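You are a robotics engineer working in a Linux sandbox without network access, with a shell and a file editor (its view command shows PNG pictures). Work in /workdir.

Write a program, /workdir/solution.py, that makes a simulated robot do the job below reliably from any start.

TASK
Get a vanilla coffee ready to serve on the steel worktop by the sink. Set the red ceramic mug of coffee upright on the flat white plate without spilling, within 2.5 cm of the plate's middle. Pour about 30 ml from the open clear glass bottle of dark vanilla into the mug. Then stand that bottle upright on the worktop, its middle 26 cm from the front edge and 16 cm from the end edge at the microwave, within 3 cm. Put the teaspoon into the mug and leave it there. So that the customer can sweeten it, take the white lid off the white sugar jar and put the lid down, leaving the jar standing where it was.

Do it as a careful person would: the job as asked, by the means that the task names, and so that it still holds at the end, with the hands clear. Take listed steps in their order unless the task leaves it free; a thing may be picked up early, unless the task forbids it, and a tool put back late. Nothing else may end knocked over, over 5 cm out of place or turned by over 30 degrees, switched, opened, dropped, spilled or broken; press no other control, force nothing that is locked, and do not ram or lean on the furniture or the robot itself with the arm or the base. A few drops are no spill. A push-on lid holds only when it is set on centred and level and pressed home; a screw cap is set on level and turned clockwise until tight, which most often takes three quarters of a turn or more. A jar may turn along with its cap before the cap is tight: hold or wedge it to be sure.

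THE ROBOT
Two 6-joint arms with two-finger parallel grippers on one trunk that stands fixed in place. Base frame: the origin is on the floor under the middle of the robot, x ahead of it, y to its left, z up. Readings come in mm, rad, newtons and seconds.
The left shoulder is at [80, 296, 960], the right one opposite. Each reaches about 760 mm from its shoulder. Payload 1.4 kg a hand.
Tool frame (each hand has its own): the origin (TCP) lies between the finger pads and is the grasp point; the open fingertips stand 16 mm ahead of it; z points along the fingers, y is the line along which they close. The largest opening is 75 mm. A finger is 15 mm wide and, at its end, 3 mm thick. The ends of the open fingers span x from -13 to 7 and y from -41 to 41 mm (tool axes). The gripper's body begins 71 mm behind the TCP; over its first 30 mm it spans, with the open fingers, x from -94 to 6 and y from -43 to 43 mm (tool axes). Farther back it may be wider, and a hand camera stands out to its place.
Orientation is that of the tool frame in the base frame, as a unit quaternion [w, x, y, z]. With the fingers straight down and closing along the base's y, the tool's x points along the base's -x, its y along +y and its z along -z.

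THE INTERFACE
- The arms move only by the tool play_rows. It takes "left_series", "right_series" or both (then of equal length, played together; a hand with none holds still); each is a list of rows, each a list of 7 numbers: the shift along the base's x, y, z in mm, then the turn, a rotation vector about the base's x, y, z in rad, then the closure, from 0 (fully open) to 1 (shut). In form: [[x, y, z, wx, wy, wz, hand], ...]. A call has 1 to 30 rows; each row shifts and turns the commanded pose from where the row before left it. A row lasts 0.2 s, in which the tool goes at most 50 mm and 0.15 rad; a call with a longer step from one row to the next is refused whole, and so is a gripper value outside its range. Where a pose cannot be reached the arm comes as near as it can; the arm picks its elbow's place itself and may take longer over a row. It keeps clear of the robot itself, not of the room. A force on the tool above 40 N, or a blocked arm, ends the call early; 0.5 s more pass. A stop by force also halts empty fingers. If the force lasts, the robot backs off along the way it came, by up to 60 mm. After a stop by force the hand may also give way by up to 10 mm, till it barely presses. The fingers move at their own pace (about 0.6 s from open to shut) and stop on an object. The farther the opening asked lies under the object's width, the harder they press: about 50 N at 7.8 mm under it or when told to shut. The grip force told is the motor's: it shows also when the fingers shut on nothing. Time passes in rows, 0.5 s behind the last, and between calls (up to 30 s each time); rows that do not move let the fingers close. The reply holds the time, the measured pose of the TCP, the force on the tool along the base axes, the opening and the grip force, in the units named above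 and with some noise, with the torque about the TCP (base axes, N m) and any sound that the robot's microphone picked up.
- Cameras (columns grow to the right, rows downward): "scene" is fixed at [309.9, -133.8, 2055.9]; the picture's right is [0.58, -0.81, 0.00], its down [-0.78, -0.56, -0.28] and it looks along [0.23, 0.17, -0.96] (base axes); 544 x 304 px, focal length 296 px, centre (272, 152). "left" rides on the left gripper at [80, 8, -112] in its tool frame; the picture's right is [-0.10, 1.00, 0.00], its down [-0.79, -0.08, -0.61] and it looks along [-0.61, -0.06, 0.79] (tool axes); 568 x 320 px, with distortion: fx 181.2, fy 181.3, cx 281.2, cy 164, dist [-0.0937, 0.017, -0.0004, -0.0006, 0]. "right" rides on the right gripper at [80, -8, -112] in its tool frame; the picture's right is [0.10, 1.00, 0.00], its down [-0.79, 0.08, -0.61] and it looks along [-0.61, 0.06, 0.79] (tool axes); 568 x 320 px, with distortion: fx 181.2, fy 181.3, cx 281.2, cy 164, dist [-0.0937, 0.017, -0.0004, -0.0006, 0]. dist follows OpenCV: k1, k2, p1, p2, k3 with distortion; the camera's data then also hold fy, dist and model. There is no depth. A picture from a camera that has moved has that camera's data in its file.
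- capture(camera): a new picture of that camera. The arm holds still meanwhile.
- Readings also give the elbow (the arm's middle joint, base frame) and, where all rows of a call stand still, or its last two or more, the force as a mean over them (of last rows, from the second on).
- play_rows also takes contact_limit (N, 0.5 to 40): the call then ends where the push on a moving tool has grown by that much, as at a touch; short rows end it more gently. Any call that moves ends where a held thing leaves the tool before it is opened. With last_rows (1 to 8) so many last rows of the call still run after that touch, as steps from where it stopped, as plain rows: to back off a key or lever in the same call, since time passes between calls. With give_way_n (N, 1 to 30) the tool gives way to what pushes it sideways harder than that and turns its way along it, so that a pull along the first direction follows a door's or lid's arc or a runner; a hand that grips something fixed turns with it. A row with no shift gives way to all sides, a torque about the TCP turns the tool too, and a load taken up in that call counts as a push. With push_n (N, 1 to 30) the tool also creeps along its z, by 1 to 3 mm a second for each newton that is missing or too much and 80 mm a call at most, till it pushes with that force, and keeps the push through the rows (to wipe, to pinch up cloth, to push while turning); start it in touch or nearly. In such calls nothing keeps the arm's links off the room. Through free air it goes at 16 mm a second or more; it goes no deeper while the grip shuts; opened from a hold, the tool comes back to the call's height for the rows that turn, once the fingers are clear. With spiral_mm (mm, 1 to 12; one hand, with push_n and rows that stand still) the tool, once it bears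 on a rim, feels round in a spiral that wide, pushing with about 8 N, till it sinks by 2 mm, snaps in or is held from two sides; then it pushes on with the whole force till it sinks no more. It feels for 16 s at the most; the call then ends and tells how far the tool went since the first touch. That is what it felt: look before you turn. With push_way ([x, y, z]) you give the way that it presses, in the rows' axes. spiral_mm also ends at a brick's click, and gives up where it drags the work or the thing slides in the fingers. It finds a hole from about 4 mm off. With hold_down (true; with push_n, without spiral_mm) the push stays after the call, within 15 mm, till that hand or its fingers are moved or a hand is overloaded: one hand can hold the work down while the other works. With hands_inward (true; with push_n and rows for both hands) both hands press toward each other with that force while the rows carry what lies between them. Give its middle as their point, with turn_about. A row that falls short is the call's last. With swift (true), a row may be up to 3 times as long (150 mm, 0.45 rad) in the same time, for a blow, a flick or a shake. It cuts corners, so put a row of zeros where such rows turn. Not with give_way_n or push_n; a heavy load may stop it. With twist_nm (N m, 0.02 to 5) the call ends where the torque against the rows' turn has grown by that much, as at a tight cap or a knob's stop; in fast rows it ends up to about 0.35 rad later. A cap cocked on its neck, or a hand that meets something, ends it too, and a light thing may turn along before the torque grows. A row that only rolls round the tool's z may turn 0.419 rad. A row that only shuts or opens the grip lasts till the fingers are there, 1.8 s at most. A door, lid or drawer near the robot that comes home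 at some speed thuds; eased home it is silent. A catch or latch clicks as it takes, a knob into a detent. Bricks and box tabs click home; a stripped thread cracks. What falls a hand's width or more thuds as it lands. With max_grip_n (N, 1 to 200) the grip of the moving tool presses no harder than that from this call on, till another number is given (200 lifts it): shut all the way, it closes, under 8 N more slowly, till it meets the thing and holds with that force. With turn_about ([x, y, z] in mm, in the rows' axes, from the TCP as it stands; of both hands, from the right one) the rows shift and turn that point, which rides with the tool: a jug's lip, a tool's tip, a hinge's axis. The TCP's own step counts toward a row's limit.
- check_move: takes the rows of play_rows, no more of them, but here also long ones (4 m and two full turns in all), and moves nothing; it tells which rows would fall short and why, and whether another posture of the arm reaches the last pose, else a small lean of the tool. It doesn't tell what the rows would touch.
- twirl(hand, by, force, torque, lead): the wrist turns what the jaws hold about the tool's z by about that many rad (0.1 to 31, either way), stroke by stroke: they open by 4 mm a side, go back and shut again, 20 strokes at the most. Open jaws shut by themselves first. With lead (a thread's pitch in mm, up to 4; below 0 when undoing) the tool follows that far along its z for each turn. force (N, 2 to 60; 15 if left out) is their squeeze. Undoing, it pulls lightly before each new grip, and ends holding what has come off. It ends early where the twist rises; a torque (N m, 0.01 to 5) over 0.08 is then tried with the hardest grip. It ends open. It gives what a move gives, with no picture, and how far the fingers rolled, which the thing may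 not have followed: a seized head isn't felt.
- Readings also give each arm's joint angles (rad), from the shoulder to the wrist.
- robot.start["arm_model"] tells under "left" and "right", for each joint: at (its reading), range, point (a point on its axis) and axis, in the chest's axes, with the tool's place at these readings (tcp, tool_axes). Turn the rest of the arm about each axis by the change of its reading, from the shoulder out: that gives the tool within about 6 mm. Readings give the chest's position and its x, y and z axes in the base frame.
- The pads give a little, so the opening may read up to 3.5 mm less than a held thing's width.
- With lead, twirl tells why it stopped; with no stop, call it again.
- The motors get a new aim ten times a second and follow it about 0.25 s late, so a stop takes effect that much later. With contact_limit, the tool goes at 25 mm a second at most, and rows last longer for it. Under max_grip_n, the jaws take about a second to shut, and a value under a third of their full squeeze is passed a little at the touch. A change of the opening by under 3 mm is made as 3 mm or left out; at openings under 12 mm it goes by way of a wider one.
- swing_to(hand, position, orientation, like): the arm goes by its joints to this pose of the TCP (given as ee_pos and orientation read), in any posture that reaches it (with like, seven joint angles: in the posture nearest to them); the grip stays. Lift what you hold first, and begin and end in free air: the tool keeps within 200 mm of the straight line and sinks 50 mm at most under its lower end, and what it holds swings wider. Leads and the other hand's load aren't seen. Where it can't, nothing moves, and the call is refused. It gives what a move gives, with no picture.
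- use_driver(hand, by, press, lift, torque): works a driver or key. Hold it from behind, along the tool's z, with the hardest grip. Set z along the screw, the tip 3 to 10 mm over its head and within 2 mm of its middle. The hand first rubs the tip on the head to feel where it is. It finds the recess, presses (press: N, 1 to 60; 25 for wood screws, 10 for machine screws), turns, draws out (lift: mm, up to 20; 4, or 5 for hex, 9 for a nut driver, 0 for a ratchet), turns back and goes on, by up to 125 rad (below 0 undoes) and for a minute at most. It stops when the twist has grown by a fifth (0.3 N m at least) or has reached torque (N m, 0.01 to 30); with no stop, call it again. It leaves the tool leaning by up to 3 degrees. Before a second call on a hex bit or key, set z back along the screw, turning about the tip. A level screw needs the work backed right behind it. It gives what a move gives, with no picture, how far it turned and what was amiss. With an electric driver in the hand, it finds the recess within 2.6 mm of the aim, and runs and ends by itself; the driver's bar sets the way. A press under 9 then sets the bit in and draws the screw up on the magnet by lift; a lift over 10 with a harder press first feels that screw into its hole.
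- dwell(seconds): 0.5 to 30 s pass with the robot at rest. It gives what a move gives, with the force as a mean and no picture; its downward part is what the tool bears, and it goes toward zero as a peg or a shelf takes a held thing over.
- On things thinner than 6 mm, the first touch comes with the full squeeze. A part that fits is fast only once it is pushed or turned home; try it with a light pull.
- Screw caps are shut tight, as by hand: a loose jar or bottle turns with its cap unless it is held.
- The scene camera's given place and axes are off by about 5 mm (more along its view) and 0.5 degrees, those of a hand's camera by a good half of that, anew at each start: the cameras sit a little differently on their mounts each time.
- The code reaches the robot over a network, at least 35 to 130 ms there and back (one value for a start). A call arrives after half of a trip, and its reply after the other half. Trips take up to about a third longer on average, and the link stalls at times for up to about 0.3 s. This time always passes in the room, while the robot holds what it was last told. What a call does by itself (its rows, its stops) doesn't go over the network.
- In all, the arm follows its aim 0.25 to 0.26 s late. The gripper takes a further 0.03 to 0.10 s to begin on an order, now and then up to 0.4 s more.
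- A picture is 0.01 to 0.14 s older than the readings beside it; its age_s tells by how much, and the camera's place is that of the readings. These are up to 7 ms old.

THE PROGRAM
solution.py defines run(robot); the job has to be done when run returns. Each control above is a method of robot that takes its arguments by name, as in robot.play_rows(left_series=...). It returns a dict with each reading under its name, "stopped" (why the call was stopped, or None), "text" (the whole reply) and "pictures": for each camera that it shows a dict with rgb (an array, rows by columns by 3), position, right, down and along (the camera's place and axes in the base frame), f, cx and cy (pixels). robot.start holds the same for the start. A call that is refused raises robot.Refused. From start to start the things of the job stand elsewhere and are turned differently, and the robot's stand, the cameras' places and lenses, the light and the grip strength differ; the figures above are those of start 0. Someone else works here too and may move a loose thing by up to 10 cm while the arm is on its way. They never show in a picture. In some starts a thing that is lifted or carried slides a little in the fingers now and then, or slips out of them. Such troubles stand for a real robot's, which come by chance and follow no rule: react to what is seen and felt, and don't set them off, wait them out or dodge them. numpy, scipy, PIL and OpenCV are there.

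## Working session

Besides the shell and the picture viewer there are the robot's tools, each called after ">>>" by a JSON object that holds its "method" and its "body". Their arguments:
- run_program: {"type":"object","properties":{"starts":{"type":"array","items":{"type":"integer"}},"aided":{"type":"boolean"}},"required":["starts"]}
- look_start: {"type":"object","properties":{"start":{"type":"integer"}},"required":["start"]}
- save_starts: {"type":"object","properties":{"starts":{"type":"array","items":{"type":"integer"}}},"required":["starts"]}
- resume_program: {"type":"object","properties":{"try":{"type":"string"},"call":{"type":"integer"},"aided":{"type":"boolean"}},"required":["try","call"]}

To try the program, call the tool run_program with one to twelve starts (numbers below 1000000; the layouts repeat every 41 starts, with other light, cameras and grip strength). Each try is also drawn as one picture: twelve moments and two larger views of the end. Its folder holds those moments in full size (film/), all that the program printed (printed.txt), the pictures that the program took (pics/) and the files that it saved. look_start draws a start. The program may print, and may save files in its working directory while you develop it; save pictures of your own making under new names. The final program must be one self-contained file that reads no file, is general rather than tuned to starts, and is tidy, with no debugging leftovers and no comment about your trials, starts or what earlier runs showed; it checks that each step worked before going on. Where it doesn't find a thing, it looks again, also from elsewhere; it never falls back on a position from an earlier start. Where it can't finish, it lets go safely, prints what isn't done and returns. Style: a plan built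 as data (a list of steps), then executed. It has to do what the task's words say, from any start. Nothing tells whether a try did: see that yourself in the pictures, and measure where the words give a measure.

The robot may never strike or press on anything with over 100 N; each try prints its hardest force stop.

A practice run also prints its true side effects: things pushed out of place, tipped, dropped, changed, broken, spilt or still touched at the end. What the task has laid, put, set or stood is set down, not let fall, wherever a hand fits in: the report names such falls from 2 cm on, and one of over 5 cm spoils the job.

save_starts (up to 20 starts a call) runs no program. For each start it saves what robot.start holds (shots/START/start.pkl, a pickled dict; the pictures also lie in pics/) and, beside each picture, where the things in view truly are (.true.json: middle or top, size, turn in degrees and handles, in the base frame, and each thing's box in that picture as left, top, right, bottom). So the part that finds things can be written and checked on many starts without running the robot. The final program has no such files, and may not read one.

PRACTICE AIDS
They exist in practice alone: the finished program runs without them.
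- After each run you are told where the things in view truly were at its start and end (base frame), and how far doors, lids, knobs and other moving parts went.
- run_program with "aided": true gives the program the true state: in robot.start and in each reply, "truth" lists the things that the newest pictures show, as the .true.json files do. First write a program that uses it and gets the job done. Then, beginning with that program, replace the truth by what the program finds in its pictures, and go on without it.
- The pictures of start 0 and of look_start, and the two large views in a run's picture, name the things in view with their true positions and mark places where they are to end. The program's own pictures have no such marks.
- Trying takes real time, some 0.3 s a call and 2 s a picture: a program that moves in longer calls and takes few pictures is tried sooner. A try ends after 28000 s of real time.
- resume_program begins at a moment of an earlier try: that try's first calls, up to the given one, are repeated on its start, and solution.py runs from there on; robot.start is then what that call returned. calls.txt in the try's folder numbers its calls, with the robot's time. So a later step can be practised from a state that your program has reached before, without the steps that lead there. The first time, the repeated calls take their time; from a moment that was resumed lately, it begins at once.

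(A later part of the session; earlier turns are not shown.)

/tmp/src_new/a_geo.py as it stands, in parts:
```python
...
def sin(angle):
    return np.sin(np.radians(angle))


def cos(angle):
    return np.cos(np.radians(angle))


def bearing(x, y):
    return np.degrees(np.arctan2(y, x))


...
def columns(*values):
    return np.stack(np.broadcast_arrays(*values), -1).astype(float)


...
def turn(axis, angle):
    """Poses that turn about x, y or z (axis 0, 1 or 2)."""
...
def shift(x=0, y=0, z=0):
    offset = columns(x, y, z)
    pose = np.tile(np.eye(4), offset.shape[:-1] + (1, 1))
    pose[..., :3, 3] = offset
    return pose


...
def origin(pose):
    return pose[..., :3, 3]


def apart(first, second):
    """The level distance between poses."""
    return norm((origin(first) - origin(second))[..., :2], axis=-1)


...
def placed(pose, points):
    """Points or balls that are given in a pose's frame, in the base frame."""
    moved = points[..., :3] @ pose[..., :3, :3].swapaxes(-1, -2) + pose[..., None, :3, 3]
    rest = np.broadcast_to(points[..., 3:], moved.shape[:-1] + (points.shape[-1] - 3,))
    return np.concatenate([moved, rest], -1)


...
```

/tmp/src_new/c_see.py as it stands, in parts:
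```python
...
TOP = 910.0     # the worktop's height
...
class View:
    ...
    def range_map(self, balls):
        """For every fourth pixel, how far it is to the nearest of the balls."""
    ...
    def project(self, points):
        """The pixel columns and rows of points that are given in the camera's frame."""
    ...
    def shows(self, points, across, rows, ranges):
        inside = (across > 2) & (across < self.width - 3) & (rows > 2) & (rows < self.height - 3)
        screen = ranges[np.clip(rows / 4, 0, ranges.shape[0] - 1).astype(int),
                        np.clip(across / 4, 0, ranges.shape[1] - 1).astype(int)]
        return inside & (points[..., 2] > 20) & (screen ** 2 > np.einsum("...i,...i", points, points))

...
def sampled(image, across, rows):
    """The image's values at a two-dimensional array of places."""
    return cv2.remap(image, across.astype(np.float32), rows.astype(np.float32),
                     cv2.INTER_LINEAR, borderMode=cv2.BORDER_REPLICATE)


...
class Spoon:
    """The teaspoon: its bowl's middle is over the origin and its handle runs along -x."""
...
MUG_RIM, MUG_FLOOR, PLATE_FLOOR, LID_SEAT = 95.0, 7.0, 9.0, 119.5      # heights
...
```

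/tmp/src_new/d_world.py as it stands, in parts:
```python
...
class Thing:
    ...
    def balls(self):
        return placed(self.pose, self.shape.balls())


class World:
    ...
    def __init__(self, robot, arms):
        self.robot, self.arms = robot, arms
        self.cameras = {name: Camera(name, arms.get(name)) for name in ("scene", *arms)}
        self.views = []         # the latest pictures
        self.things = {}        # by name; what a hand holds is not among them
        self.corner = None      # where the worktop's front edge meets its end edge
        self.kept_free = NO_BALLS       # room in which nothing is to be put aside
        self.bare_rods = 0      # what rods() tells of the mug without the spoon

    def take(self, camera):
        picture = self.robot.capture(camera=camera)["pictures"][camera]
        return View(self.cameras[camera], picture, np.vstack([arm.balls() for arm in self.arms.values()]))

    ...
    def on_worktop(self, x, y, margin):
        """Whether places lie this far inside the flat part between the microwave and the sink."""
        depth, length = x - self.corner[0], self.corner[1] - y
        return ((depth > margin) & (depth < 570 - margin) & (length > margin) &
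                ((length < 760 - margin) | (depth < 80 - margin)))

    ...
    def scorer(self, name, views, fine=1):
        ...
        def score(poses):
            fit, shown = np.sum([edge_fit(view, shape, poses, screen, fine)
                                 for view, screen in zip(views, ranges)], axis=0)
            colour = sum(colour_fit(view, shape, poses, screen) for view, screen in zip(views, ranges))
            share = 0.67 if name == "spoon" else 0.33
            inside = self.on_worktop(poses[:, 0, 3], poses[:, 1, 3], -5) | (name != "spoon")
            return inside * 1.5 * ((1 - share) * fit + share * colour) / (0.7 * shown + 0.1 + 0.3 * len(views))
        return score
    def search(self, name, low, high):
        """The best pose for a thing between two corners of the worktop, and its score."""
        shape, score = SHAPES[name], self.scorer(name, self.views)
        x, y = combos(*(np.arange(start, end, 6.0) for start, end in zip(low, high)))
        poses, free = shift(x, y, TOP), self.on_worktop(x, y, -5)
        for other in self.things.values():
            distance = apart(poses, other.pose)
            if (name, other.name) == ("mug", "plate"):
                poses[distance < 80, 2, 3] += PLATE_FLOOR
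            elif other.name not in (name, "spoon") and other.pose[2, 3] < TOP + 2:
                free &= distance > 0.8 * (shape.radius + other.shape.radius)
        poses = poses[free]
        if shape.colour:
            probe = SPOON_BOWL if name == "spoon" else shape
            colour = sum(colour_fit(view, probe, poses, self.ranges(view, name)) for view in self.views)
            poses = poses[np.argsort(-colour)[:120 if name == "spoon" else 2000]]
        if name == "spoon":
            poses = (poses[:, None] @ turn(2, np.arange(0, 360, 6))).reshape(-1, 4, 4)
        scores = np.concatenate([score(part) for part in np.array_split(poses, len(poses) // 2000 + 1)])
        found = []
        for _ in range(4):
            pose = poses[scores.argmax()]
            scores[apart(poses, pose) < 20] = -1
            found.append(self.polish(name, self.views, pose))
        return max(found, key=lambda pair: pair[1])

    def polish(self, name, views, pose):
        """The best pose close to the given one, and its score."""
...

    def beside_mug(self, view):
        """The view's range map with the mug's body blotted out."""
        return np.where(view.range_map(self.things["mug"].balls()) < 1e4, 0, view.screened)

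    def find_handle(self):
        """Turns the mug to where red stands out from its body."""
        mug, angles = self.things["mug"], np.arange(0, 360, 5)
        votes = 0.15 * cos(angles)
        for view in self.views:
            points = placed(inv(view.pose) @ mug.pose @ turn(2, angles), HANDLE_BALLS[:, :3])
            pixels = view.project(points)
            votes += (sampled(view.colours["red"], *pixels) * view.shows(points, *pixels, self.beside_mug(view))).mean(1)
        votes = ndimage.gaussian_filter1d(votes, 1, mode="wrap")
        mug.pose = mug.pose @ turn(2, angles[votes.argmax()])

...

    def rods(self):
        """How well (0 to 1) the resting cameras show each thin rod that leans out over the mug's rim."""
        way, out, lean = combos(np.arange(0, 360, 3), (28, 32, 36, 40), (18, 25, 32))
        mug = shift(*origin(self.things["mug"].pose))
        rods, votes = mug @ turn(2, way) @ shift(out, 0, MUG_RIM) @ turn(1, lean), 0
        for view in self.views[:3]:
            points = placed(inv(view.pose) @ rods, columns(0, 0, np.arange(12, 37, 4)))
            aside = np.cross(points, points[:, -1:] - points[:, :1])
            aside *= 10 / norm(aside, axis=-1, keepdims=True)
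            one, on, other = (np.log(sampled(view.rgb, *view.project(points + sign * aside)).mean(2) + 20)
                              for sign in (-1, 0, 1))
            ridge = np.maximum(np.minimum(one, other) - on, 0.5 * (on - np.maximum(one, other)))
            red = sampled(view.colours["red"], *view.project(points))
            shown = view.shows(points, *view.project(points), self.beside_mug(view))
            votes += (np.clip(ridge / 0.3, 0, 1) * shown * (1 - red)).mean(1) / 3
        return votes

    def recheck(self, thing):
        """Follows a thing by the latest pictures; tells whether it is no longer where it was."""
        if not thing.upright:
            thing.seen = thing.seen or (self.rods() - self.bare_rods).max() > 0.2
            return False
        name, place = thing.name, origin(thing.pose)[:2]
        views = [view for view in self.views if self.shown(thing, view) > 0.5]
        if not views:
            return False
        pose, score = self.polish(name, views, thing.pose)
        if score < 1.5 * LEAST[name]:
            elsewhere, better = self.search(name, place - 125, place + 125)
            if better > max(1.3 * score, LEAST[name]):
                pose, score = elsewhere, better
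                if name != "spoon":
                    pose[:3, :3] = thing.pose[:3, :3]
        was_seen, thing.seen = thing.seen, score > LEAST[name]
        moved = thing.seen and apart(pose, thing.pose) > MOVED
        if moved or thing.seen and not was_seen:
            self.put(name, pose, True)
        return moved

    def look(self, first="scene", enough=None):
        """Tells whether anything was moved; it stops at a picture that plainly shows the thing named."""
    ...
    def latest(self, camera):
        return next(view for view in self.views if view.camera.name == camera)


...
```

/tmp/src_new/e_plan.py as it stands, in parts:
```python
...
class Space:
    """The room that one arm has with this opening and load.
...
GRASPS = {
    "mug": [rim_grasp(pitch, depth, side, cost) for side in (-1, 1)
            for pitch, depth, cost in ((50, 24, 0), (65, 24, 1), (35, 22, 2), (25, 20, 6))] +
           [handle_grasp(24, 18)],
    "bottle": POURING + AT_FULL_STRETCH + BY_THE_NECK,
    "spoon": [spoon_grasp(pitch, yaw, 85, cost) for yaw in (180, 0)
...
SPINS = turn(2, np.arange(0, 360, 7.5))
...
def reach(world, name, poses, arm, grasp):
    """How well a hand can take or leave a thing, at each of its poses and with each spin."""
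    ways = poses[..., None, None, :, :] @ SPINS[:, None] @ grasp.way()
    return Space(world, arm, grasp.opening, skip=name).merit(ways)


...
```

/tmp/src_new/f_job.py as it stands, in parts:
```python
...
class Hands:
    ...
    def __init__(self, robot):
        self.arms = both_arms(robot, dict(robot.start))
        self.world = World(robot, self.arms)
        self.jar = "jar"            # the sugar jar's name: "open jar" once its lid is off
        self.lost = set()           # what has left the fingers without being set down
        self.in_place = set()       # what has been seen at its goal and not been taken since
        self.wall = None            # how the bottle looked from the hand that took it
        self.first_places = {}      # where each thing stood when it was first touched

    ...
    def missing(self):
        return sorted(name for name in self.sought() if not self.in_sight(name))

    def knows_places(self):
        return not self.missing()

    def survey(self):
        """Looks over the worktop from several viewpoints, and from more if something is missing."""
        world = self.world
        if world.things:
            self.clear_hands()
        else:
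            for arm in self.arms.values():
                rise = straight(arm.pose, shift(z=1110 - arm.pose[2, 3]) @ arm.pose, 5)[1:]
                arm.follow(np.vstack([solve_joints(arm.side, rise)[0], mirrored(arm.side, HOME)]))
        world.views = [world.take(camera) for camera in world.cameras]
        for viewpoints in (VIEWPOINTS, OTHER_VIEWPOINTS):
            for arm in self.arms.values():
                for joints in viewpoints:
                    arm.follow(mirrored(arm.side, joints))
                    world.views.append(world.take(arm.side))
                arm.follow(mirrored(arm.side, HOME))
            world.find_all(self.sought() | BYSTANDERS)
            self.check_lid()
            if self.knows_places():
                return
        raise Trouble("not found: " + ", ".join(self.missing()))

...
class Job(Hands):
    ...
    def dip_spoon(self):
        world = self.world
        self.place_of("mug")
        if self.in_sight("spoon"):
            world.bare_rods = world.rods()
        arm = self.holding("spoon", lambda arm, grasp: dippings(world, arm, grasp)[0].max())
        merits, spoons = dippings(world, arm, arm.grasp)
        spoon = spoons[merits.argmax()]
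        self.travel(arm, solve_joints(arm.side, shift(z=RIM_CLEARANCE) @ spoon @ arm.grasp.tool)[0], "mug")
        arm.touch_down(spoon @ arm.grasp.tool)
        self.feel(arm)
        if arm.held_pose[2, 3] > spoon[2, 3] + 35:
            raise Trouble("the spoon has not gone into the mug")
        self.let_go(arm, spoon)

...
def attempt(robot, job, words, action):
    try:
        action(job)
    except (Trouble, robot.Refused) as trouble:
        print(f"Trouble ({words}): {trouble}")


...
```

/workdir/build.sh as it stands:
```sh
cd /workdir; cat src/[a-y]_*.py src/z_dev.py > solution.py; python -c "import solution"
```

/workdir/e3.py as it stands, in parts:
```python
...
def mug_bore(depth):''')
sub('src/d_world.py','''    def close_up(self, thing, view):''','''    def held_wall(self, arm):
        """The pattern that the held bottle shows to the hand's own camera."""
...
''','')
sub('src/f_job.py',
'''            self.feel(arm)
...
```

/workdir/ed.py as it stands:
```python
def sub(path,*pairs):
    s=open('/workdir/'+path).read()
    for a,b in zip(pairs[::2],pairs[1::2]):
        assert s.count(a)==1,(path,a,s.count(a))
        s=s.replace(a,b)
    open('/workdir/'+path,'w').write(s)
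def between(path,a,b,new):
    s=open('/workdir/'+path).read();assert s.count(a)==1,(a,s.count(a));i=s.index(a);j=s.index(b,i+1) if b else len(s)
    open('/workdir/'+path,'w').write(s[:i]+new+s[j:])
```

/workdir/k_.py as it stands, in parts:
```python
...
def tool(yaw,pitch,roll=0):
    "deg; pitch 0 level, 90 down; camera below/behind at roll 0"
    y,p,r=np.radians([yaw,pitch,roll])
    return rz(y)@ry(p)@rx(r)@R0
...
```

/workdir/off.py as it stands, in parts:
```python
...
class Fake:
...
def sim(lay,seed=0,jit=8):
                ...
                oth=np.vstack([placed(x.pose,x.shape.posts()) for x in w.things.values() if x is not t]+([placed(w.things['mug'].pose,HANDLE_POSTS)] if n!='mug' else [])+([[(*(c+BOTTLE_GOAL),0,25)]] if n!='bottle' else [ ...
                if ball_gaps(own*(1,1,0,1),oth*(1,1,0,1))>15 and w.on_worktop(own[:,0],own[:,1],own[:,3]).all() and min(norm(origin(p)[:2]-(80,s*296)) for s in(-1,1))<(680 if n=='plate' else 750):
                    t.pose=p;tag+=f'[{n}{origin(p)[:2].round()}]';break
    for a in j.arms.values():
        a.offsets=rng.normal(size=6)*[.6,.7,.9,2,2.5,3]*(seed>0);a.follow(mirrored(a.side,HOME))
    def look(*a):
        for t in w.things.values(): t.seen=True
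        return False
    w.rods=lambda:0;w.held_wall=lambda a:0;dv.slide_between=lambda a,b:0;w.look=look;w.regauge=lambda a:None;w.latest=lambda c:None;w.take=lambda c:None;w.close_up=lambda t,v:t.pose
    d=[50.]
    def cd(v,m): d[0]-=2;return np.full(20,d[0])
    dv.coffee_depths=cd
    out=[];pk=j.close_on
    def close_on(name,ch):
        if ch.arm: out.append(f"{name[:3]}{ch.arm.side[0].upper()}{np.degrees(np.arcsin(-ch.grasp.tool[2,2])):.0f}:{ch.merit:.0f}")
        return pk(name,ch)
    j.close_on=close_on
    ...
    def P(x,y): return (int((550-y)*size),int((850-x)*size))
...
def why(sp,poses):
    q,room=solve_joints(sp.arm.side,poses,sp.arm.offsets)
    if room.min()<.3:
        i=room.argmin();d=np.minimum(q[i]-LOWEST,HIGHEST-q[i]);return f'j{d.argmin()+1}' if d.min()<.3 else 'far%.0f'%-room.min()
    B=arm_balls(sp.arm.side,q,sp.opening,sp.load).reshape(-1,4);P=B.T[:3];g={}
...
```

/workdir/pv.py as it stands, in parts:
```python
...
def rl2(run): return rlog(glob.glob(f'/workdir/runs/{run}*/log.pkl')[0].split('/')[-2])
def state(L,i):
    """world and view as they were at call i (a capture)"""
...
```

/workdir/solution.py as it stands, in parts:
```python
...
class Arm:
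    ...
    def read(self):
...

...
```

View /workdir/v/a.png

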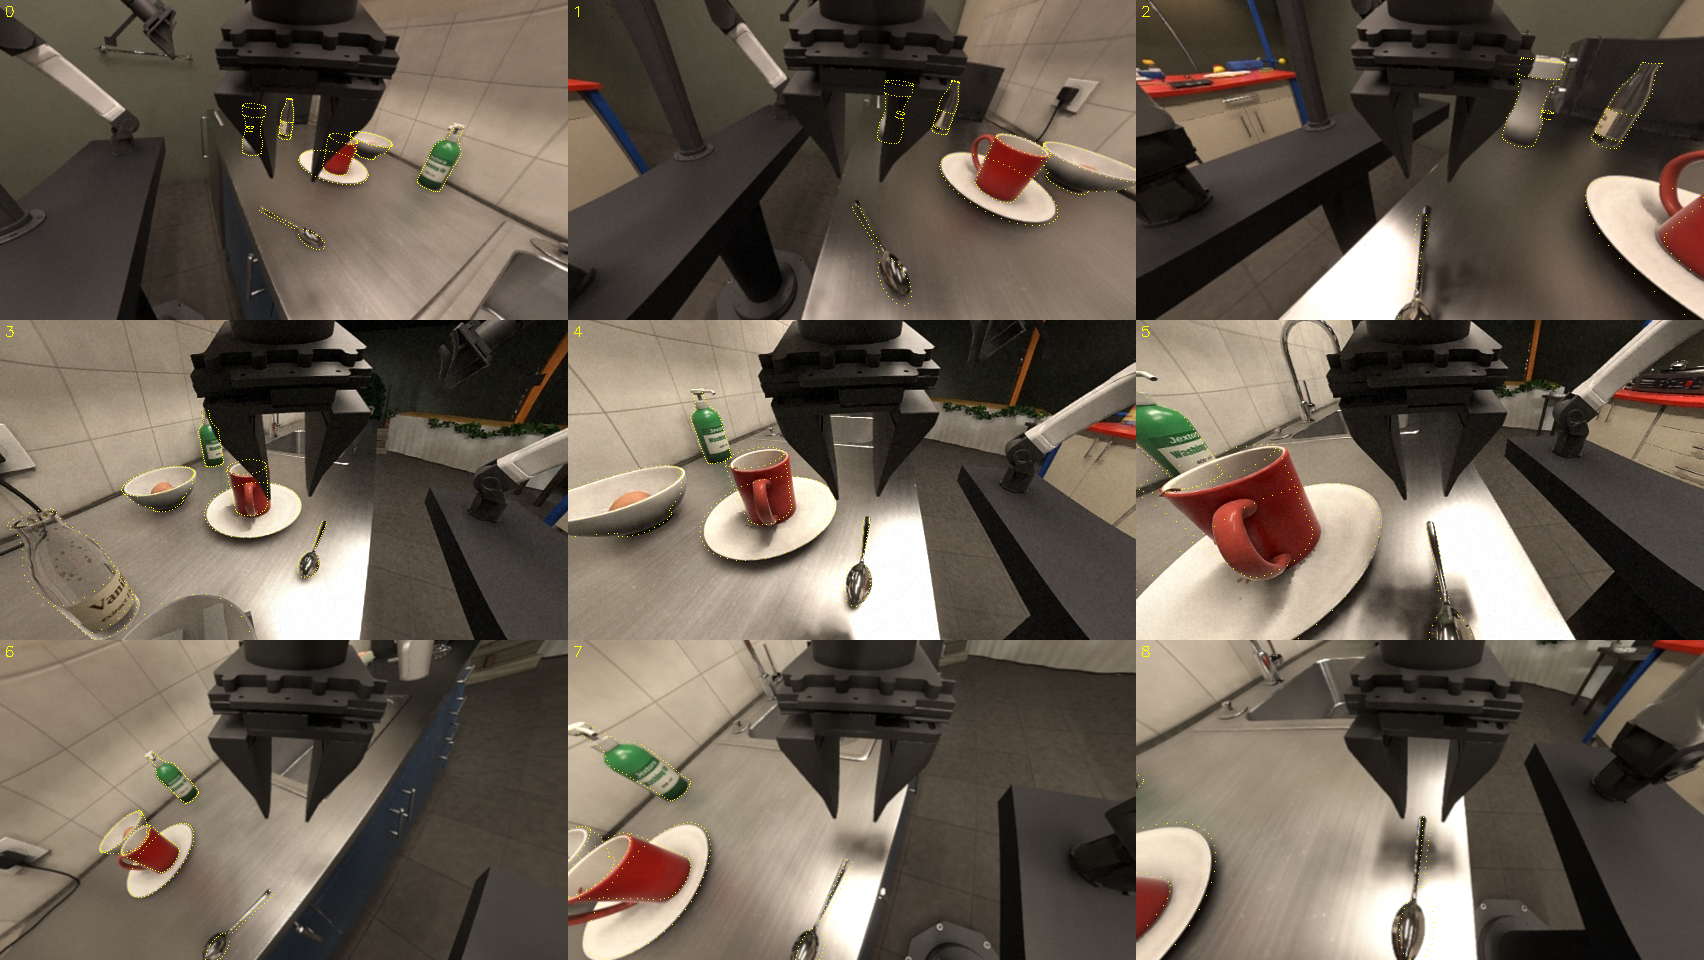

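```bash
cd /workdir; cd /tmp/old && PYTHONPATH=$PYTHONPATH:/workdir; cd /workdir; PYTHONPATH=$PYTHONPATH:/workdir python /tmp/old/off.py 2 30; cat > t40.py <<'E'
from pv import *
L=rl2('022_start226')
for ix in ((126,127,128),(130,131,132)):
    w,v=state(L,ix[0]);w.views=[]
    for i in ix:
        w.robot.o=L[i][2];w.views.append(w.take(L[i][1]['camera']))
    tp=shift(506,-301,TOP)@turn(2,-100)@shift(48)
    p,s=w.polish('spoon',w.views,tp);print('true',origin(p).round(),bearing(*p[:2,0]),s,[round(w.polish('spoon',[v],tp)[1],2) for v in w.views])
    pl=origin(w.things['spoon'].pose)[:2]
    p,s=w.search('spoon',pl-125,pl+125);print('found',origin(p).round(),bearing(*p[:2,0]),s,[round(w.polish('spoon',[v],p)[1],2) for v in w.views])
    p,s=w.polish('spoon',w.views,w.things['spoon'].pose);print('kept',origin(p).round(),bearing(*p[:2,0]),s)
E
python t40.py
```

```text
30 mugR35:23 FAIL pour 30 ml o: no hand can take the bottle | 18 128 27s
true [ 487. -349.  910.] -102.14075664833976 0.44478043095662856 [np.float64(0.0), np.float64(0.74), np.float64(0.48)]
found [ 491. -359.  910.] 150.39857207333338 0.4977123883832233 [np.float64(0.0), np.float64(0.61), np.float64(0.41)]
kept [ 410. -312.  910.] -99.99738105333867 0.018377027456321863
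true [ 490. -346.  910.] -100.71714054107724 0.7606522010045305 [np.float64(0.79), np.float64(0.51), np.float64(0.89)]
found [ 490. -346.  910.] -100.90842808705537 0.7615525055660858 [np.float64(0.79), np.float64(0.48), np.float64(0.89)]
kept [ 490. -359.  910.] 148.22060892887941 0.6506016493165228
```

```bash
cd /workdir; python - <<'E'
from ed import *
between('src/d_world.py','    def rods(self):','    def recheck(self','''    def rim_change(self):
        """How much the fixed camera's picture has changed where a spoon would lean on the mug's rim."""
        view = self.latest("scene")
        way, out = np.meshgrid(np.arange(0, 360, 4), np.arange(12, 52, 3))
        cone = columns(out * cos(way), out * sin(way), MUG_RIM + 1.8 * (out - 36))
        points = placed(inv(view.pose), cone + origin(self.things["mug"].pose))
        pixels = view.project(points)
        before, after = (np.log(sampled(one.rgb, *pixels).mean(2) + 30) for one in (self.bare_mug, view))
        change = np.abs(after - before - np.median(after - before))
        return (change * view.shows(points, *pixels, view.screened)).mean(0).max()

''')
sub('src/d_world.py','(self.rods() - self.bare_rods).max() > 0.2','self.rim_change() > 0.3',
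'self.bare_rods = 0      # what rods() tells of the mug without the spoon','self.bare_mug = None    # a view of the mug from before the spoon was taken',
'''            inside = self.on_worktop(poses[:, 0, 3], poses[:, 1, 3], -5) | (name != "spoon")
''','''            ends = placed(poses, Spoon.edge[[3, -1]])
            inside = self.on_worktop(ends[..., 0], ends[..., 1], -5).all(1) | (name != "spoon")
''',
'''        found = []
        for _ in range(4):
            pose = poses[scores.argmax()]
            scores[apart(poses, pose) < 20] = -1
            found.append(self.polish(name, self.views, pose))
''','''        found, marks = [], poses @ shift(-80 * (name == "spoon"))
        for _ in range(4):
            best = scores.argmax()
            scores[apart(marks, marks[best]) < 20] = -1
            found.append(self.polish(name, self.views, poses[best]))
''',
'''    def beside_mug(self, view):
        """The view's range map with the mug's body blotted out."""
        return np.where(view.range_map(self.things["mug"].balls()) < 1e4, 0, view.screened)

''','',
'''            votes += (sampled(view.colours["red"], *pixels) * view.shows(points, *pixels, self.beside_mug(view))).mean(1)
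''','''            beside = np.where(view.range_map(mug.balls()) < 1e4, 0, view.screened)
            votes += (sampled(view.colours["red"], *pixels) * view.shows(points, *pixels, beside)).mean(1)
''')
sub('src/f_job.py','world.bare_rods = world.rods()','world.bare_mug = world.take("scene")',
'''        return not self.missing()
''','''        """After any trouble the places count as unknown, as soon as the hands are free to look."""
        busy = any(arm.held for arm in self.arms.values())
        return not self.missing() and (self.sure or busy)
''',
'''            if self.knows_places():
                return
''','''            self.sure = not self.missing()
            if self.sure:
                return
''',
'''        self.wall = None            #''','''        self.sure = False           # whether all has gone as planned since the last survey
        self.wall = None            #''',
'''        print(f"Trouble ({words}): {trouble}")
''','''        job.sure = False
        print(f"Trouble ({words}): {trouble}")
''')
sub('off.py','w.rods=lambda:0;','')
E
grep -n "mug\"\]" src/d_world.py; python t40.py; cat > t41.py <<'E'
from off import *
j,s=sim(int(sys.argv[1]),int(sys.argv[2]));print(s);w=j.world;name=sys.argv[3]
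print({k:origin(t.pose).round() for k,t in w.things.items()},w.corner)
from collections import Counter
for a in j.arms.values():
    print(a.side,a.offsets)
    for g in GRASPS[name]:
        sp=Space(w,a,g.opening,skip=name);P=w.things[name].pose
        m=reach(w,name,P,a,g)
        c=Counter(why(sp,P@S@g.way()) for S in (SPINS if g.all_round else SPINS[:1]))
        print('  p%.0f h%.0f'%(np.degrees(np.arcsin(-g.tool[2,2])),g.tool[2,3]),'%.0f'%m.max(),[k for k in c if not k.startswith('j') and not (k.startswith('far') and int(k[3:])>25)][:9])
E
python t41.py 30 2 bottle
```

```text
212:        mug, angles = self.things["mug"], np.arange(0, 360, 5)
237:        points = placed(inv(view.pose), cone + origin(self.things["mug"].pose))
true [ 487. -349.  910.] -102.14075664833976 0.44478043095662856 [np.float64(0.0), np.float64(0.74), np.float64(0.48)]
found [ 487. -349.  910.] -102.69456121807403 0.4526899593300169 [np.float64(0.01), np.float64(0.75), np.float64(0.52)]
kept [ 410. -312.  910.] -99.99738105333867 0.018377027456321863
true [ 490. -346.  910.] -100.71714054107724 0.7606522010045305 [np.float64(0.79), np.float64(0.51), np.float64(0.89)]
found [ 490. -346.  910.] -100.90842808705537 0.7615525055660858 [np.float64(0.79), np.float64(0.48), np.float64(0.89)]
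kept [ 491. -359.  910.] 149.85694230439077 0.0
30 mugR35:23 FAIL pour 30 ml o: no hand can take the bottle | 18 128 34s
{'plate': array([ 552., -154.,  910.]), 'jar': array([565.,  67., 910.]), 'bottle': array([765.,  10., 910.]), 'spoon': array([ 380., -212.,  910.]), 'cap': array([500., 230., 910.]), 'soap': array([ 900., -300.,  910.]), 'bowl': array([850., -80., 910.]), 'mug': array([ 559., -161.,  919.])} [350. 300.]
left [ 0.8  0.1  1.2 -3.4 -1.7  2.2]
  p22 h65 -1000 []
  p22 h65 -1000 []
  p28 h58 -1000 []
  p28 h58 -1000 []
  p17 h75 -1000 []
  p17 h75 -1000 []
  p13 h83 -1000 ['far24', 'far19', 'far18']
  p13 h83 -1000 ['far23', 'far21']
  p10 h89 -1000 ['far18', 'far13', 'far12']
  p10 h89 -1000 ['far20', 'far11', 'far6', 'far4', 'far5']
  p10 h89 -1000 ['far14', 'far5', 'p145:-10', 'p145:-18', 'p145:-44', 'far4']
  p10 h89 -1000 ['far8', 'far22', 'far9', 'p145:-4', 'p145:-11', 'p145:-19', 'p145:-41', 'p145:-26']
  p3 h105 -1000 ['far15', 'far16', 'far7', 'far2', 'far0']
  p3 h105 -1000 ['far9', 'far21', 'far0', 'p145:-10', 'p145:-20', 'p145:-43', 'p145:-27']
  p3 h105 -1000 ['far3', 'far15', 'far16', 'p145:-6', 'p145:-10', 'p145:-23', 'p145:-42', 'p145:-26']
  p3 h105 -1000 ['p145:-13', 'far11', 'p145:3', 'p145:-11', 'p145:-12', 'p145:-23', 'p145:-37', 'p145:-25']
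  p60 h153 -1000 []
  p45 h150 -1000 []
  p30 h148 -1000 []
  p10 h146 -1000 []
  p-6 h143 -1000 ['far15', 'far7', 'far4']
  p-6 h143 -1000 ['far23', 'far24', 'far9', 'far0', 'p145:-16', 'far-0', 'far8']
right [-0.3 -1.2 -0.5 -3.5  1.8 -5.3]
  p22 h65 -1000 []
  p22 h65 -1000 []
  p28 h58 -1000 []
  p28 h58 -1000 []
  p17 h75 -1000 []
  p17 h75 -1000 []
  p13 h83 -1000 []
  p13 h83 -1000 []
  p10 h89 -1000 ['far22', 'far20', 'far21', 'far25']
  p10 h89 -1000 ['far20', 'far14', 'far12', 'far13', 'far18']
  p10 h89 -1000 ['far24', 'far14', 'far7', 'far5', 'far6', 'far11', 'far20']
  p10 h89 -1000 ['far19', 'far8', 'far2', 'p20:-8', 'far0', 'far6', 'far15']
  p3 h105 -1000 ['far25', 'far16', 'far11', 'far8', 'far9', 'far14', 'far22']
  p3 h105 -1000 ['far19', 'far9', 'far3', 'far0', 'far2', 'far7', 'far15']
  p3 h105 -1000 ['far13', 'far3', 'p20:5', 'p20:0', 'p20:-4', 'far0', 'far9', 'far21']
  p3 h105 -1000 ['far8', 'p145:-9', 'p20:3', 'p20:-3', 'p20:-5', 'p104:-6', 'far4', 'far17', 'far22']
  p60 h153 -1000 []
  p45 h150 -1000 []
  p30 h148 -1000 []
  p10 h146 -1000 []
  p-6 h143 -1000 ['far24', 'far15', 'far11', 'far13', 'far20']
  p-6 h143 -1000 ['far18', 'far8', 'far4', 'far6', 'far14']
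```

```bash
cd /workdir && bash build.sh && wc -l solution.py src/*.py && python -c "import ast;ast.parse(open('solution.py').read())" && ls runs 2>/dev/null | tail -12; ls
```

```text
  2074 solution.py
   189 src/a_geo.py
   188 src/b_arm.py
   392 src/c_see.py
   308 src/d_world.py
   483 src/e_plan.py
   466 src/f_job.py
    48 src/z_dev.py
  4148 total
021_start45
021_start49
021_start70
021_start78
022_start212
022_start216
022_start218
022_start219
022_start220
022_start221
022_start225
022_start226
build.sh
crop.py
dbg.py
dbg2.py
dbg3.py
dbg4.py
dv.py
e1.py
e2.py
e3.py
ed.py
ev.py
fit1.py
fit2.py
fit3.py
geo.py
k_.py
kin.py
lay.py
loc.py
mont.py
off.py
offall.sh
old
ov.py
pics
pv.py
rl.py
runs
shots
showlog.py
sl.py
solution.py
src
src_ctx7_begin
src_ctx8_begin
start0
t0.py
t1.py
t10.py
t11.py
t12.py
t13.py
t14.py
t15.py
t16.py
t17.py
t18.py
t19.py
t2.py
t20.py
t21.py
t22.py
t23.py
t24.py
t25.py
t26.py
t27.py
t28.py
t29.py
t2b.py
t3.py
t30.py
t31.py
t32.py
t33.py
t34.py
t35.py
t36.py
t37.py
t38.py
t39.py
t4.py
t40.py
t41.py
t5.py
t6.py
t7.py
t8.py
t9.py
tr.py
util.py
v
vp.py
walls.pkl
x1.py
x2.py
```

```bash
cd /workdir && cat src/a_geo.py src/b_arm.py
```

```text
"""Gets a vanilla coffee ready to serve: mug on the plate, vanilla, spoon, sugar jar opened.

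Lengths are in mm and angles in degrees. A pose is a 4 x 4 matrix in the base frame, and
most functions take whole arrays of poses. A ball is a row (x, y, z, radius).
"""
from collections import Counter, namedtuple
from dataclasses import dataclass, replace
from functools import cache, partial
from itertools import accumulate, product

import cv2
import numpy as np
from numpy.linalg import inv, norm
from scipy import ndimage
from scipy.sparse import csr_array
from scipy.sparse.csgraph import dijkstra
from scipy.spatial.distance import cdist
from scipy.spatial.transform import Rotation


class Trouble(Exception):
    """Something did not go as planned; the step may be tried again."""


# ---------------------------------------------------------------- geometry

def sin(angle):
    return np.sin(np.radians(angle))


def cos(angle):
    return np.cos(np.radians(angle))


def bearing(x, y):
    return np.degrees(np.arctan2(y, x))


def wrap(angle):
    return (angle + 180) % 360 - 180


def columns(*values):
    return np.stack(np.broadcast_arrays(*values), -1).astype(float)


def combos(*ranges):
    """Every combination of the ranges' values, as one flat array per range."""
    return [values.ravel() for values in np.meshgrid(*ranges, indexing="ij")]


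def turn(axis, angle):
    """Poses that turn about x, y or z (axis 0, 1 or 2)."""
    pose = np.tile(np.eye(4), np.shape(angle) + (1, 1))
    i, j = (axis + 1) % 3, (axis + 2) % 3
    pose[..., i, i] = pose[..., j, j] = cos(angle)
    pose[..., j, i] = sin(angle)
    pose[..., i, j] = -sin(angle)
    return pose


def shift(x=0, y=0, z=0):
    offset = columns(x, y, z)
    pose = np.tile(np.eye(4), offset.shape[:-1] + (1, 1))
    pose[..., :3, 3] = offset
    return pose


def twist(vector):
    """The pose that turns by a rotation vector."""
    pose = np.eye(4)
    pose[:3, :3] = Rotation.from_rotvec(np.array(vector, float), degrees=True).as_matrix()
    return pose


def rotation_between(first, second):
    """The rotation vectors, about the base's axes, that lead from first to second."""
    change = second[..., :3, :3] @ first[..., :3, :3].swapaxes(-1, -2)
    return Rotation.from_matrix(change).as_rotvec(degrees=True)


def origin(pose):
    return pose[..., :3, 3]


def apart(first, second):
    """The level distance between poses."""
    return norm((origin(first) - origin(second))[..., :2], axis=-1)


def heading(tool):
    """Which way a hand with level jaws faces."""
    return bearing(tool[..., 1, 1], -tool[..., 0, 1])


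def placed(pose, points):
    """Points or balls that are given in a pose's frame, in the base frame."""
    moved = points[..., :3] @ pose[..., :3, :3].swapaxes(-1, -2) + pose[..., None, :3, 3]
    rest = np.broadcast_to(points[..., 3:], moved.shape[:-1] + (points.shape[-1] - 3,))
    return np.concatenate([moved, rest], -1)


def straight(first, second, count=9):
    """Poses evenly along the straight way from one pose to another."""
    spin, step = rotation_between(first, second), origin(second) - origin(first)
    shares = np.linspace(0, 1, count)
    poses = np.array([twist(share * spin) @ first for share in shares])
    poses[:, :3, 3] = origin(first) + shares[:, None] * step
    return poses


def aimed(yaw, pitch, roll=0):
    """Tool orientations: pitch 0 is level, 90 is down; at roll 0 the camera hangs below."""
    return turn(2, yaw) @ turn(1, pitch) @ turn(0, roll) @ turn(1, 90)


# ---------------------------------------------------------------- the arms' build

SIDES = {"left": 1, "right": -1}
LOWEST = np.array([-147.8, -88.0, 17.0, -88.0, -88.0, -118.0])     # the elbow stays a little bent
HIGHEST = np.array([147.8, 118.0, 175.0, 88.0, 88.0, 118.0])
LINKS = (shift(), shift(20), shift(z=264) @ turn(1, -90), shift(245, 0, 60), shift(74), shift())
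FLANGE = turn(1, 90) @ shift(44, 0, 166.3)
JOINT_AXES = (2, 1, 1, 1, 2, 0)
WIDEST = 75.0
NO_BALLS = np.zeros((0, 4))


def arm_base(side):
    return np.array([60.0, 300.0 * SIDES[side], 960.0])


def joint_frames(side, joints):
    """The poses of the six joints and of the tool."""
    frames = [shift(*arm_base(side))]
    for index, (link, axis) in enumerate(zip(LINKS, JOINT_AXES)):
        frames.append(frames[-1] @ link @ turn(axis, joints[..., index]))
    return frames[1:] + [frames[-1] @ FLANGE]


def tool_pose(side, joints):
    return joint_frames(side, joints)[-1]


def solve_joints(side, pose, offsets=0):
    """The joints for tool poses, and how far they lie inside their limits (below 0: no way)."""
    wrist = pose @ inv(FLANGE)
    x, y, z = np.moveaxis(origin(wrist) - arm_base(side), -1, 0)
    swing = bearing(x, y)
    rest = turn(2, -swing) @ wrist
    pitch = bearing(rest[..., 0, 0], -rest[..., 2, 0])
    yaw = np.degrees(np.arcsin(np.clip(rest[..., 1, 0], -1, 1)))
    roll = bearing(rest[..., 1, 1], -rest[..., 1, 2])
    out, up = np.hypot(x, y) - 20 - 74 * cos(pitch), z + 74 * sin(pitch)
    upper, fore, span = 264, np.hypot(245, 60), np.hypot(out, up)
    bend = np.clip((upper ** 2 + span ** 2 - fore ** 2) / (2 * upper * span), -1, cos(4))
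    shoulder = bearing(up, out) - np.degrees(np.arccos(bend))
    slope = bearing(out - upper * sin(shoulder), upper * cos(shoulder) - up) + bearing(245, 60)
    joints = columns(swing, shoulder, slope - shoulder + 90, pitch - slope, yaw, roll)
    room = np.minimum(joints - offsets - LOWEST, HIGHEST - joints + offsets).min(-1)
    return joints, np.minimum(room, upper + fore - span)


def finger_balls(opening):
    outline = [(5, 14, 3), (-4, 14, 3), (4, 0, 6), (-17, 0, 6), (2, -18, 10), (-15, -18, 10),
               (-33, -18, 10), (-1, -36, 16), (-25, -36, 16), (-48, -36, 16), (-70, -50, 14),
               (-89, -57, 14), (-5, -57, 24), (-38, -57, 24), (-10, -82, 30), (-48, -82, 30)]
    return np.array([(x, sign * (opening + thick) / 2, z, thick / 2 + 1)
                     for sign in (-1, 1) for x, z, thick in outline])


def palm_balls(side):
    """The gripper's body, motor and camera, in the tool frame."""
    plate = [(x, y, -80, 13) for x in (-84, -57, -30, -4) for y in (-33, 0, 33)]
    motor = [(-44, 0, -110, 30), (-44, 0, -140, 32), (-44, 0, -166, 36), (-85, 0, -95, 15)]
    camera = [(86, 8 * SIDES[side], -124, 16), (50, 0, -126, 8), (20, 0, -126, 8)]
    return np.array(plate + motor + camera, float)


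def arm_balls(side, joints, opening, extra=NO_BALLS):
    """Balls that fill the fingers, the palm, the links and whatever else rides on the tool."""
    frames = joint_frames(side, joints)
    upper = np.array([(0, 0, z, 40.0) for z in (90, 150, 210, 264)])
    fore = np.array([(x, 0, 55, 38.0) for x in (0, 50, 100, 150, 200, 245)])
    return np.concatenate([
        placed(frames[6], np.vstack([finger_balls(opening), palm_balls(side)])),
        placed(frames[1], upper), placed(frames[2], fore),
        placed(frames[3], np.array([(30, 0, 10, 38.0), (70, 0, 45, 38.0), (70, 0, 85, 40.0)])),
        placed(frames[6], extra)], -2)


# ---------------------------------------------------------------- moving an arm

STIFFNESS = np.radians([80, 80, 80, 10, 10, 10]) * 1000    # N mm per degree at each joint
FRICTION = np.array([0.2, 0.72, 0.43, 0.32, 0.25, 0.2])    # by so much a moving joint lags
STRIDE, SWEEP = 42.0, 7.0                                  # the longest shift and turn of a row


class Arm:
    """One arm. Its joints are soft, stick and read a little wrong; its moves allow for that."""

    def __init__(self, robot, side, readings):
        self.robot, self.side, self.readings = robot, side, readings
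        self.other = None               # the other arm
        self.offsets = np.zeros(6)      # the constant part of true joints minus read joints
        self.trim = np.zeros(6)         # by how much the joints come to rest off their aim
        self.command = self.read        # the joints last commanded
        self.lead = np.zeros(6)         # the part of that command which overcomes friction
        self.target = self.joints       # the true joints last wanted
        self.gap = self.opening         # the opening wanted by the end of the next move
        self.last_gap = self.gap
        self.grasp = None               # set for as long as the fingers are around a thing
        self.held = None                # that thing's name, once they are shut on it
        self.pull = 0.0                 # the upward force on it, in N
        self.mount = inv(tool_pose(side, self.read)) @ camera_pose(readings["pictures"][side])

    @property
    def read(self):
        angles, sign = np.degrees(self.readings[self.side + "_joint angles"]), SIDES[self.side]
        return np.array([-sign * angles[0], angles[1], angles[3], angles[4],
                         sign * (angles[5] - 90), -sign * angles[6]])

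    @property
    def opening(self):
        return self.readings[self.side + "_opening"]

    @property
    def joints(self):
        return self.read + self.misreading(self.read)

    @property
    def pose(self):
        return tool_pose(self.side, self.joints)

    @property
    def wanted(self):
        return tool_pose(self.side, self.target)

    @property
    def held_pose(self):
        return self.pose @ inv(self.grasp.tool)

    @property
    def load(self):
        return load_balls(self.held, self.grasp.tool) if self.held else NO_BALLS

    @property
    def pins(self):
        """Whether the fingers are shut on a thing that stays where it stands."""
        return self.gap == 0 and not self.held

    def balls(self):
        return arm_balls(self.side, self.joints, self.opening, self.load)

    def feels_thing(self):
        """Whether the shut fingers stand as far apart as the grasp wants."""
        return self.gap == 0 and self.grasp.width[0] < self.opening < self.grasp.width[1]

    def misreading(self, joints):
        """True joints minus read joints: the offsets, and the shoulder's bend under the arm's weight."""
        lever = apart(tool_pose(self.side, joints) @ shift(-44, 0, -110), shift(*arm_base(self.side)))
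        return self.offsets + columns(0, 0.0029 * (lever - 320), 0, 0, 0, 0)

    def give(self, joints):
        """By how much the joints have to be overdriven for the pull."""
        if not self.pull:
            return 0
        *frames, tool = joint_frames(self.side, joints)
        middle = origin(tool @ inv(self.grasp.tool) @ shift(z=self.grasp.tool[2, 3]))
        return self.pull * columns(*(np.cross(frame[..., :3, axis], middle - origin(frame))[..., 2]
                                     for frame, axis in zip(frames, JOINT_AXES))) / STIFFNESS

    def play(self, commands):
        """Plays one row to each of the joint commands."""
        poses = tool_pose(self.side, np.vstack([self.command, commands]))
        gaps = np.where(np.arange(len(commands))[::-1] < 3, self.gap, self.last_gap)
        rows = np.column_stack([np.diff(origin(poses), axis=0),
                                np.radians(rotation_between(poses[:-1], poses[1:])),
                                np.clip(1 - gaps / WIDEST, 0, 1)])
        reply = self.robot.play_rows(**{self.side + "_series": rows.tolist()})
        self.readings.update(reply)
        self.command, self.last_gap = commands[-1], self.gap
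        if reply["stopped"]:
            for arm in (self, self.other):      # a stop resets the commanded pose of both
                arm.command, arm.lead, arm.target = arm.read, np.zeros(6), arm.joints
            if "left the tool" in reply["stopped"]:
                self.gap = self.last_gap = max(self.opening, 1)
            raise Trouble(f"the {self.side} arm was stopped: {reply['stopped']}")

    def follow(self, joints, pace=1.0):
        """Moves smoothly through true joints."""
        joints = np.clip(np.atleast_2d(joints), LOWEST + self.offsets, HIGHEST + self.offsets)
        aims = np.vstack([self.command - self.lead,
                          joints - self.misreading(joints) + self.trim + self.give(joints)])
        aims = resampled(aims, np.arange(len(aims)), np.arange(0, len(joints) + 0.01, 0.1))
        leads = list(accumulate(np.diff(aims, axis=0), initial=self.lead,
                                func=lambda lead, step: np.clip(lead + 5 * step, -FRICTION, FRICTION)))
        commands = np.clip(aims + leads, LOWEST, HIGHEST)
        self.target, self.lead = joints[-1], leads[-1]
        clock = np.append(0, np.cumsum(np.maximum(effort(self.side, commands), effort(self.side, aims) / pace)))
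        calls = int(np.ceil(clock[-1] / 26))
        span = clock[-1] / calls
        rows = np.arange(np.ceil(span) + 2)
        ticks = np.cumsum(np.minimum(np.minimum(rows + 1, rows[::-1] + 1), 3))
        for call in range(calls):
            self.play(resampled(commands, clock, span * (call + ticks / ticks[-1])))

    def slide(self, poses, pace):
        """Moves through tool poses, or as near to them as the arm gets."""
        joints, room = solve_joints(self.side, poses, self.offsets)
        if room.min() < -12:
            raise Trouble(f"the {self.side} arm cannot reach")
        self.follow(joints, pace)

    def shift_to(self, pose, pace):
        self.slide(straight(self.wanted, pose, 6), pace)

    def settle(self, within):
        """Makes up for what the joints still trail; the hand must be free to move."""
        for _ in range(3):
            miss = norm(origin(self.wanted) - origin(self.pose))
            if miss > 45:
                raise Trouble(f"the {self.side} hand is held back")
            near = max(miss, norm(rotation_between(self.wanted, self.pose))) < within
            self.trim = np.clip(self.trim + (0.5 if near else 0.9) * (self.target - self.joints), -4, 4)
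            if near:
                return
            self.follow(self.target, 0.5)

    def bear(self, pull):
        """Changes the pull on the held thing without moving it."""
        self.pull = pull
        self.follow(self.target, 0.4)

    def touch_down(self, pose):
        """Lowers the hand to a pose, and farther for as long as it meets nothing."""
        self.shift_to(pose, 0.2)
        self.pull = 0.0
        for depth in range(10, 60, 10):
            self.shift_to(shift(z=-depth) @ pose, 0.25)
            if self.pose[2, 3] > self.wanted[2, 3] + 6:
                return
        raise Trouble(f"the {self.side} hand found nothing under it")

    def relax(self):
        """Stops pressing on whatever the hand touches."""
        self.pull, self.trim = 0.0, np.zeros(6)
        self.follow(self.joints, 0.5)

    def grip(self, gap):
        self.gap = gap
        self.play(np.array([self.command] * 2))


def both_arms(robot, readings):
    left, right = (Arm(robot, side, readings) for side in SIDES)
    left.other, right.other = right, left
    return {"left": left, "right": right}


def effort(side, joints):
    """How many rows at full speed each step from one set of joints to the next takes."""
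    poses = tool_pose(side, joints)
    return np.max([norm(np.diff(origin(poses), axis=0), axis=1) / STRIDE,
                   norm(rotation_between(poses[:-1], poses[1:]), axis=1) / SWEEP,
                   np.abs(np.diff(joints, axis=0)).max(1) / (1.5 * SWEEP)], axis=0) + 1e-6


def resampled(values, clock, times):
    return np.column_stack([np.interp(times, clock, column) for column in values.T])


def camera_pose(picture):
    pose = shift(*picture["position"])
    left, _, right = np.linalg.svd(columns(picture["right"], picture["down"], picture["along"]))
    pose[:3, :3] = left @ right
    return pose
```

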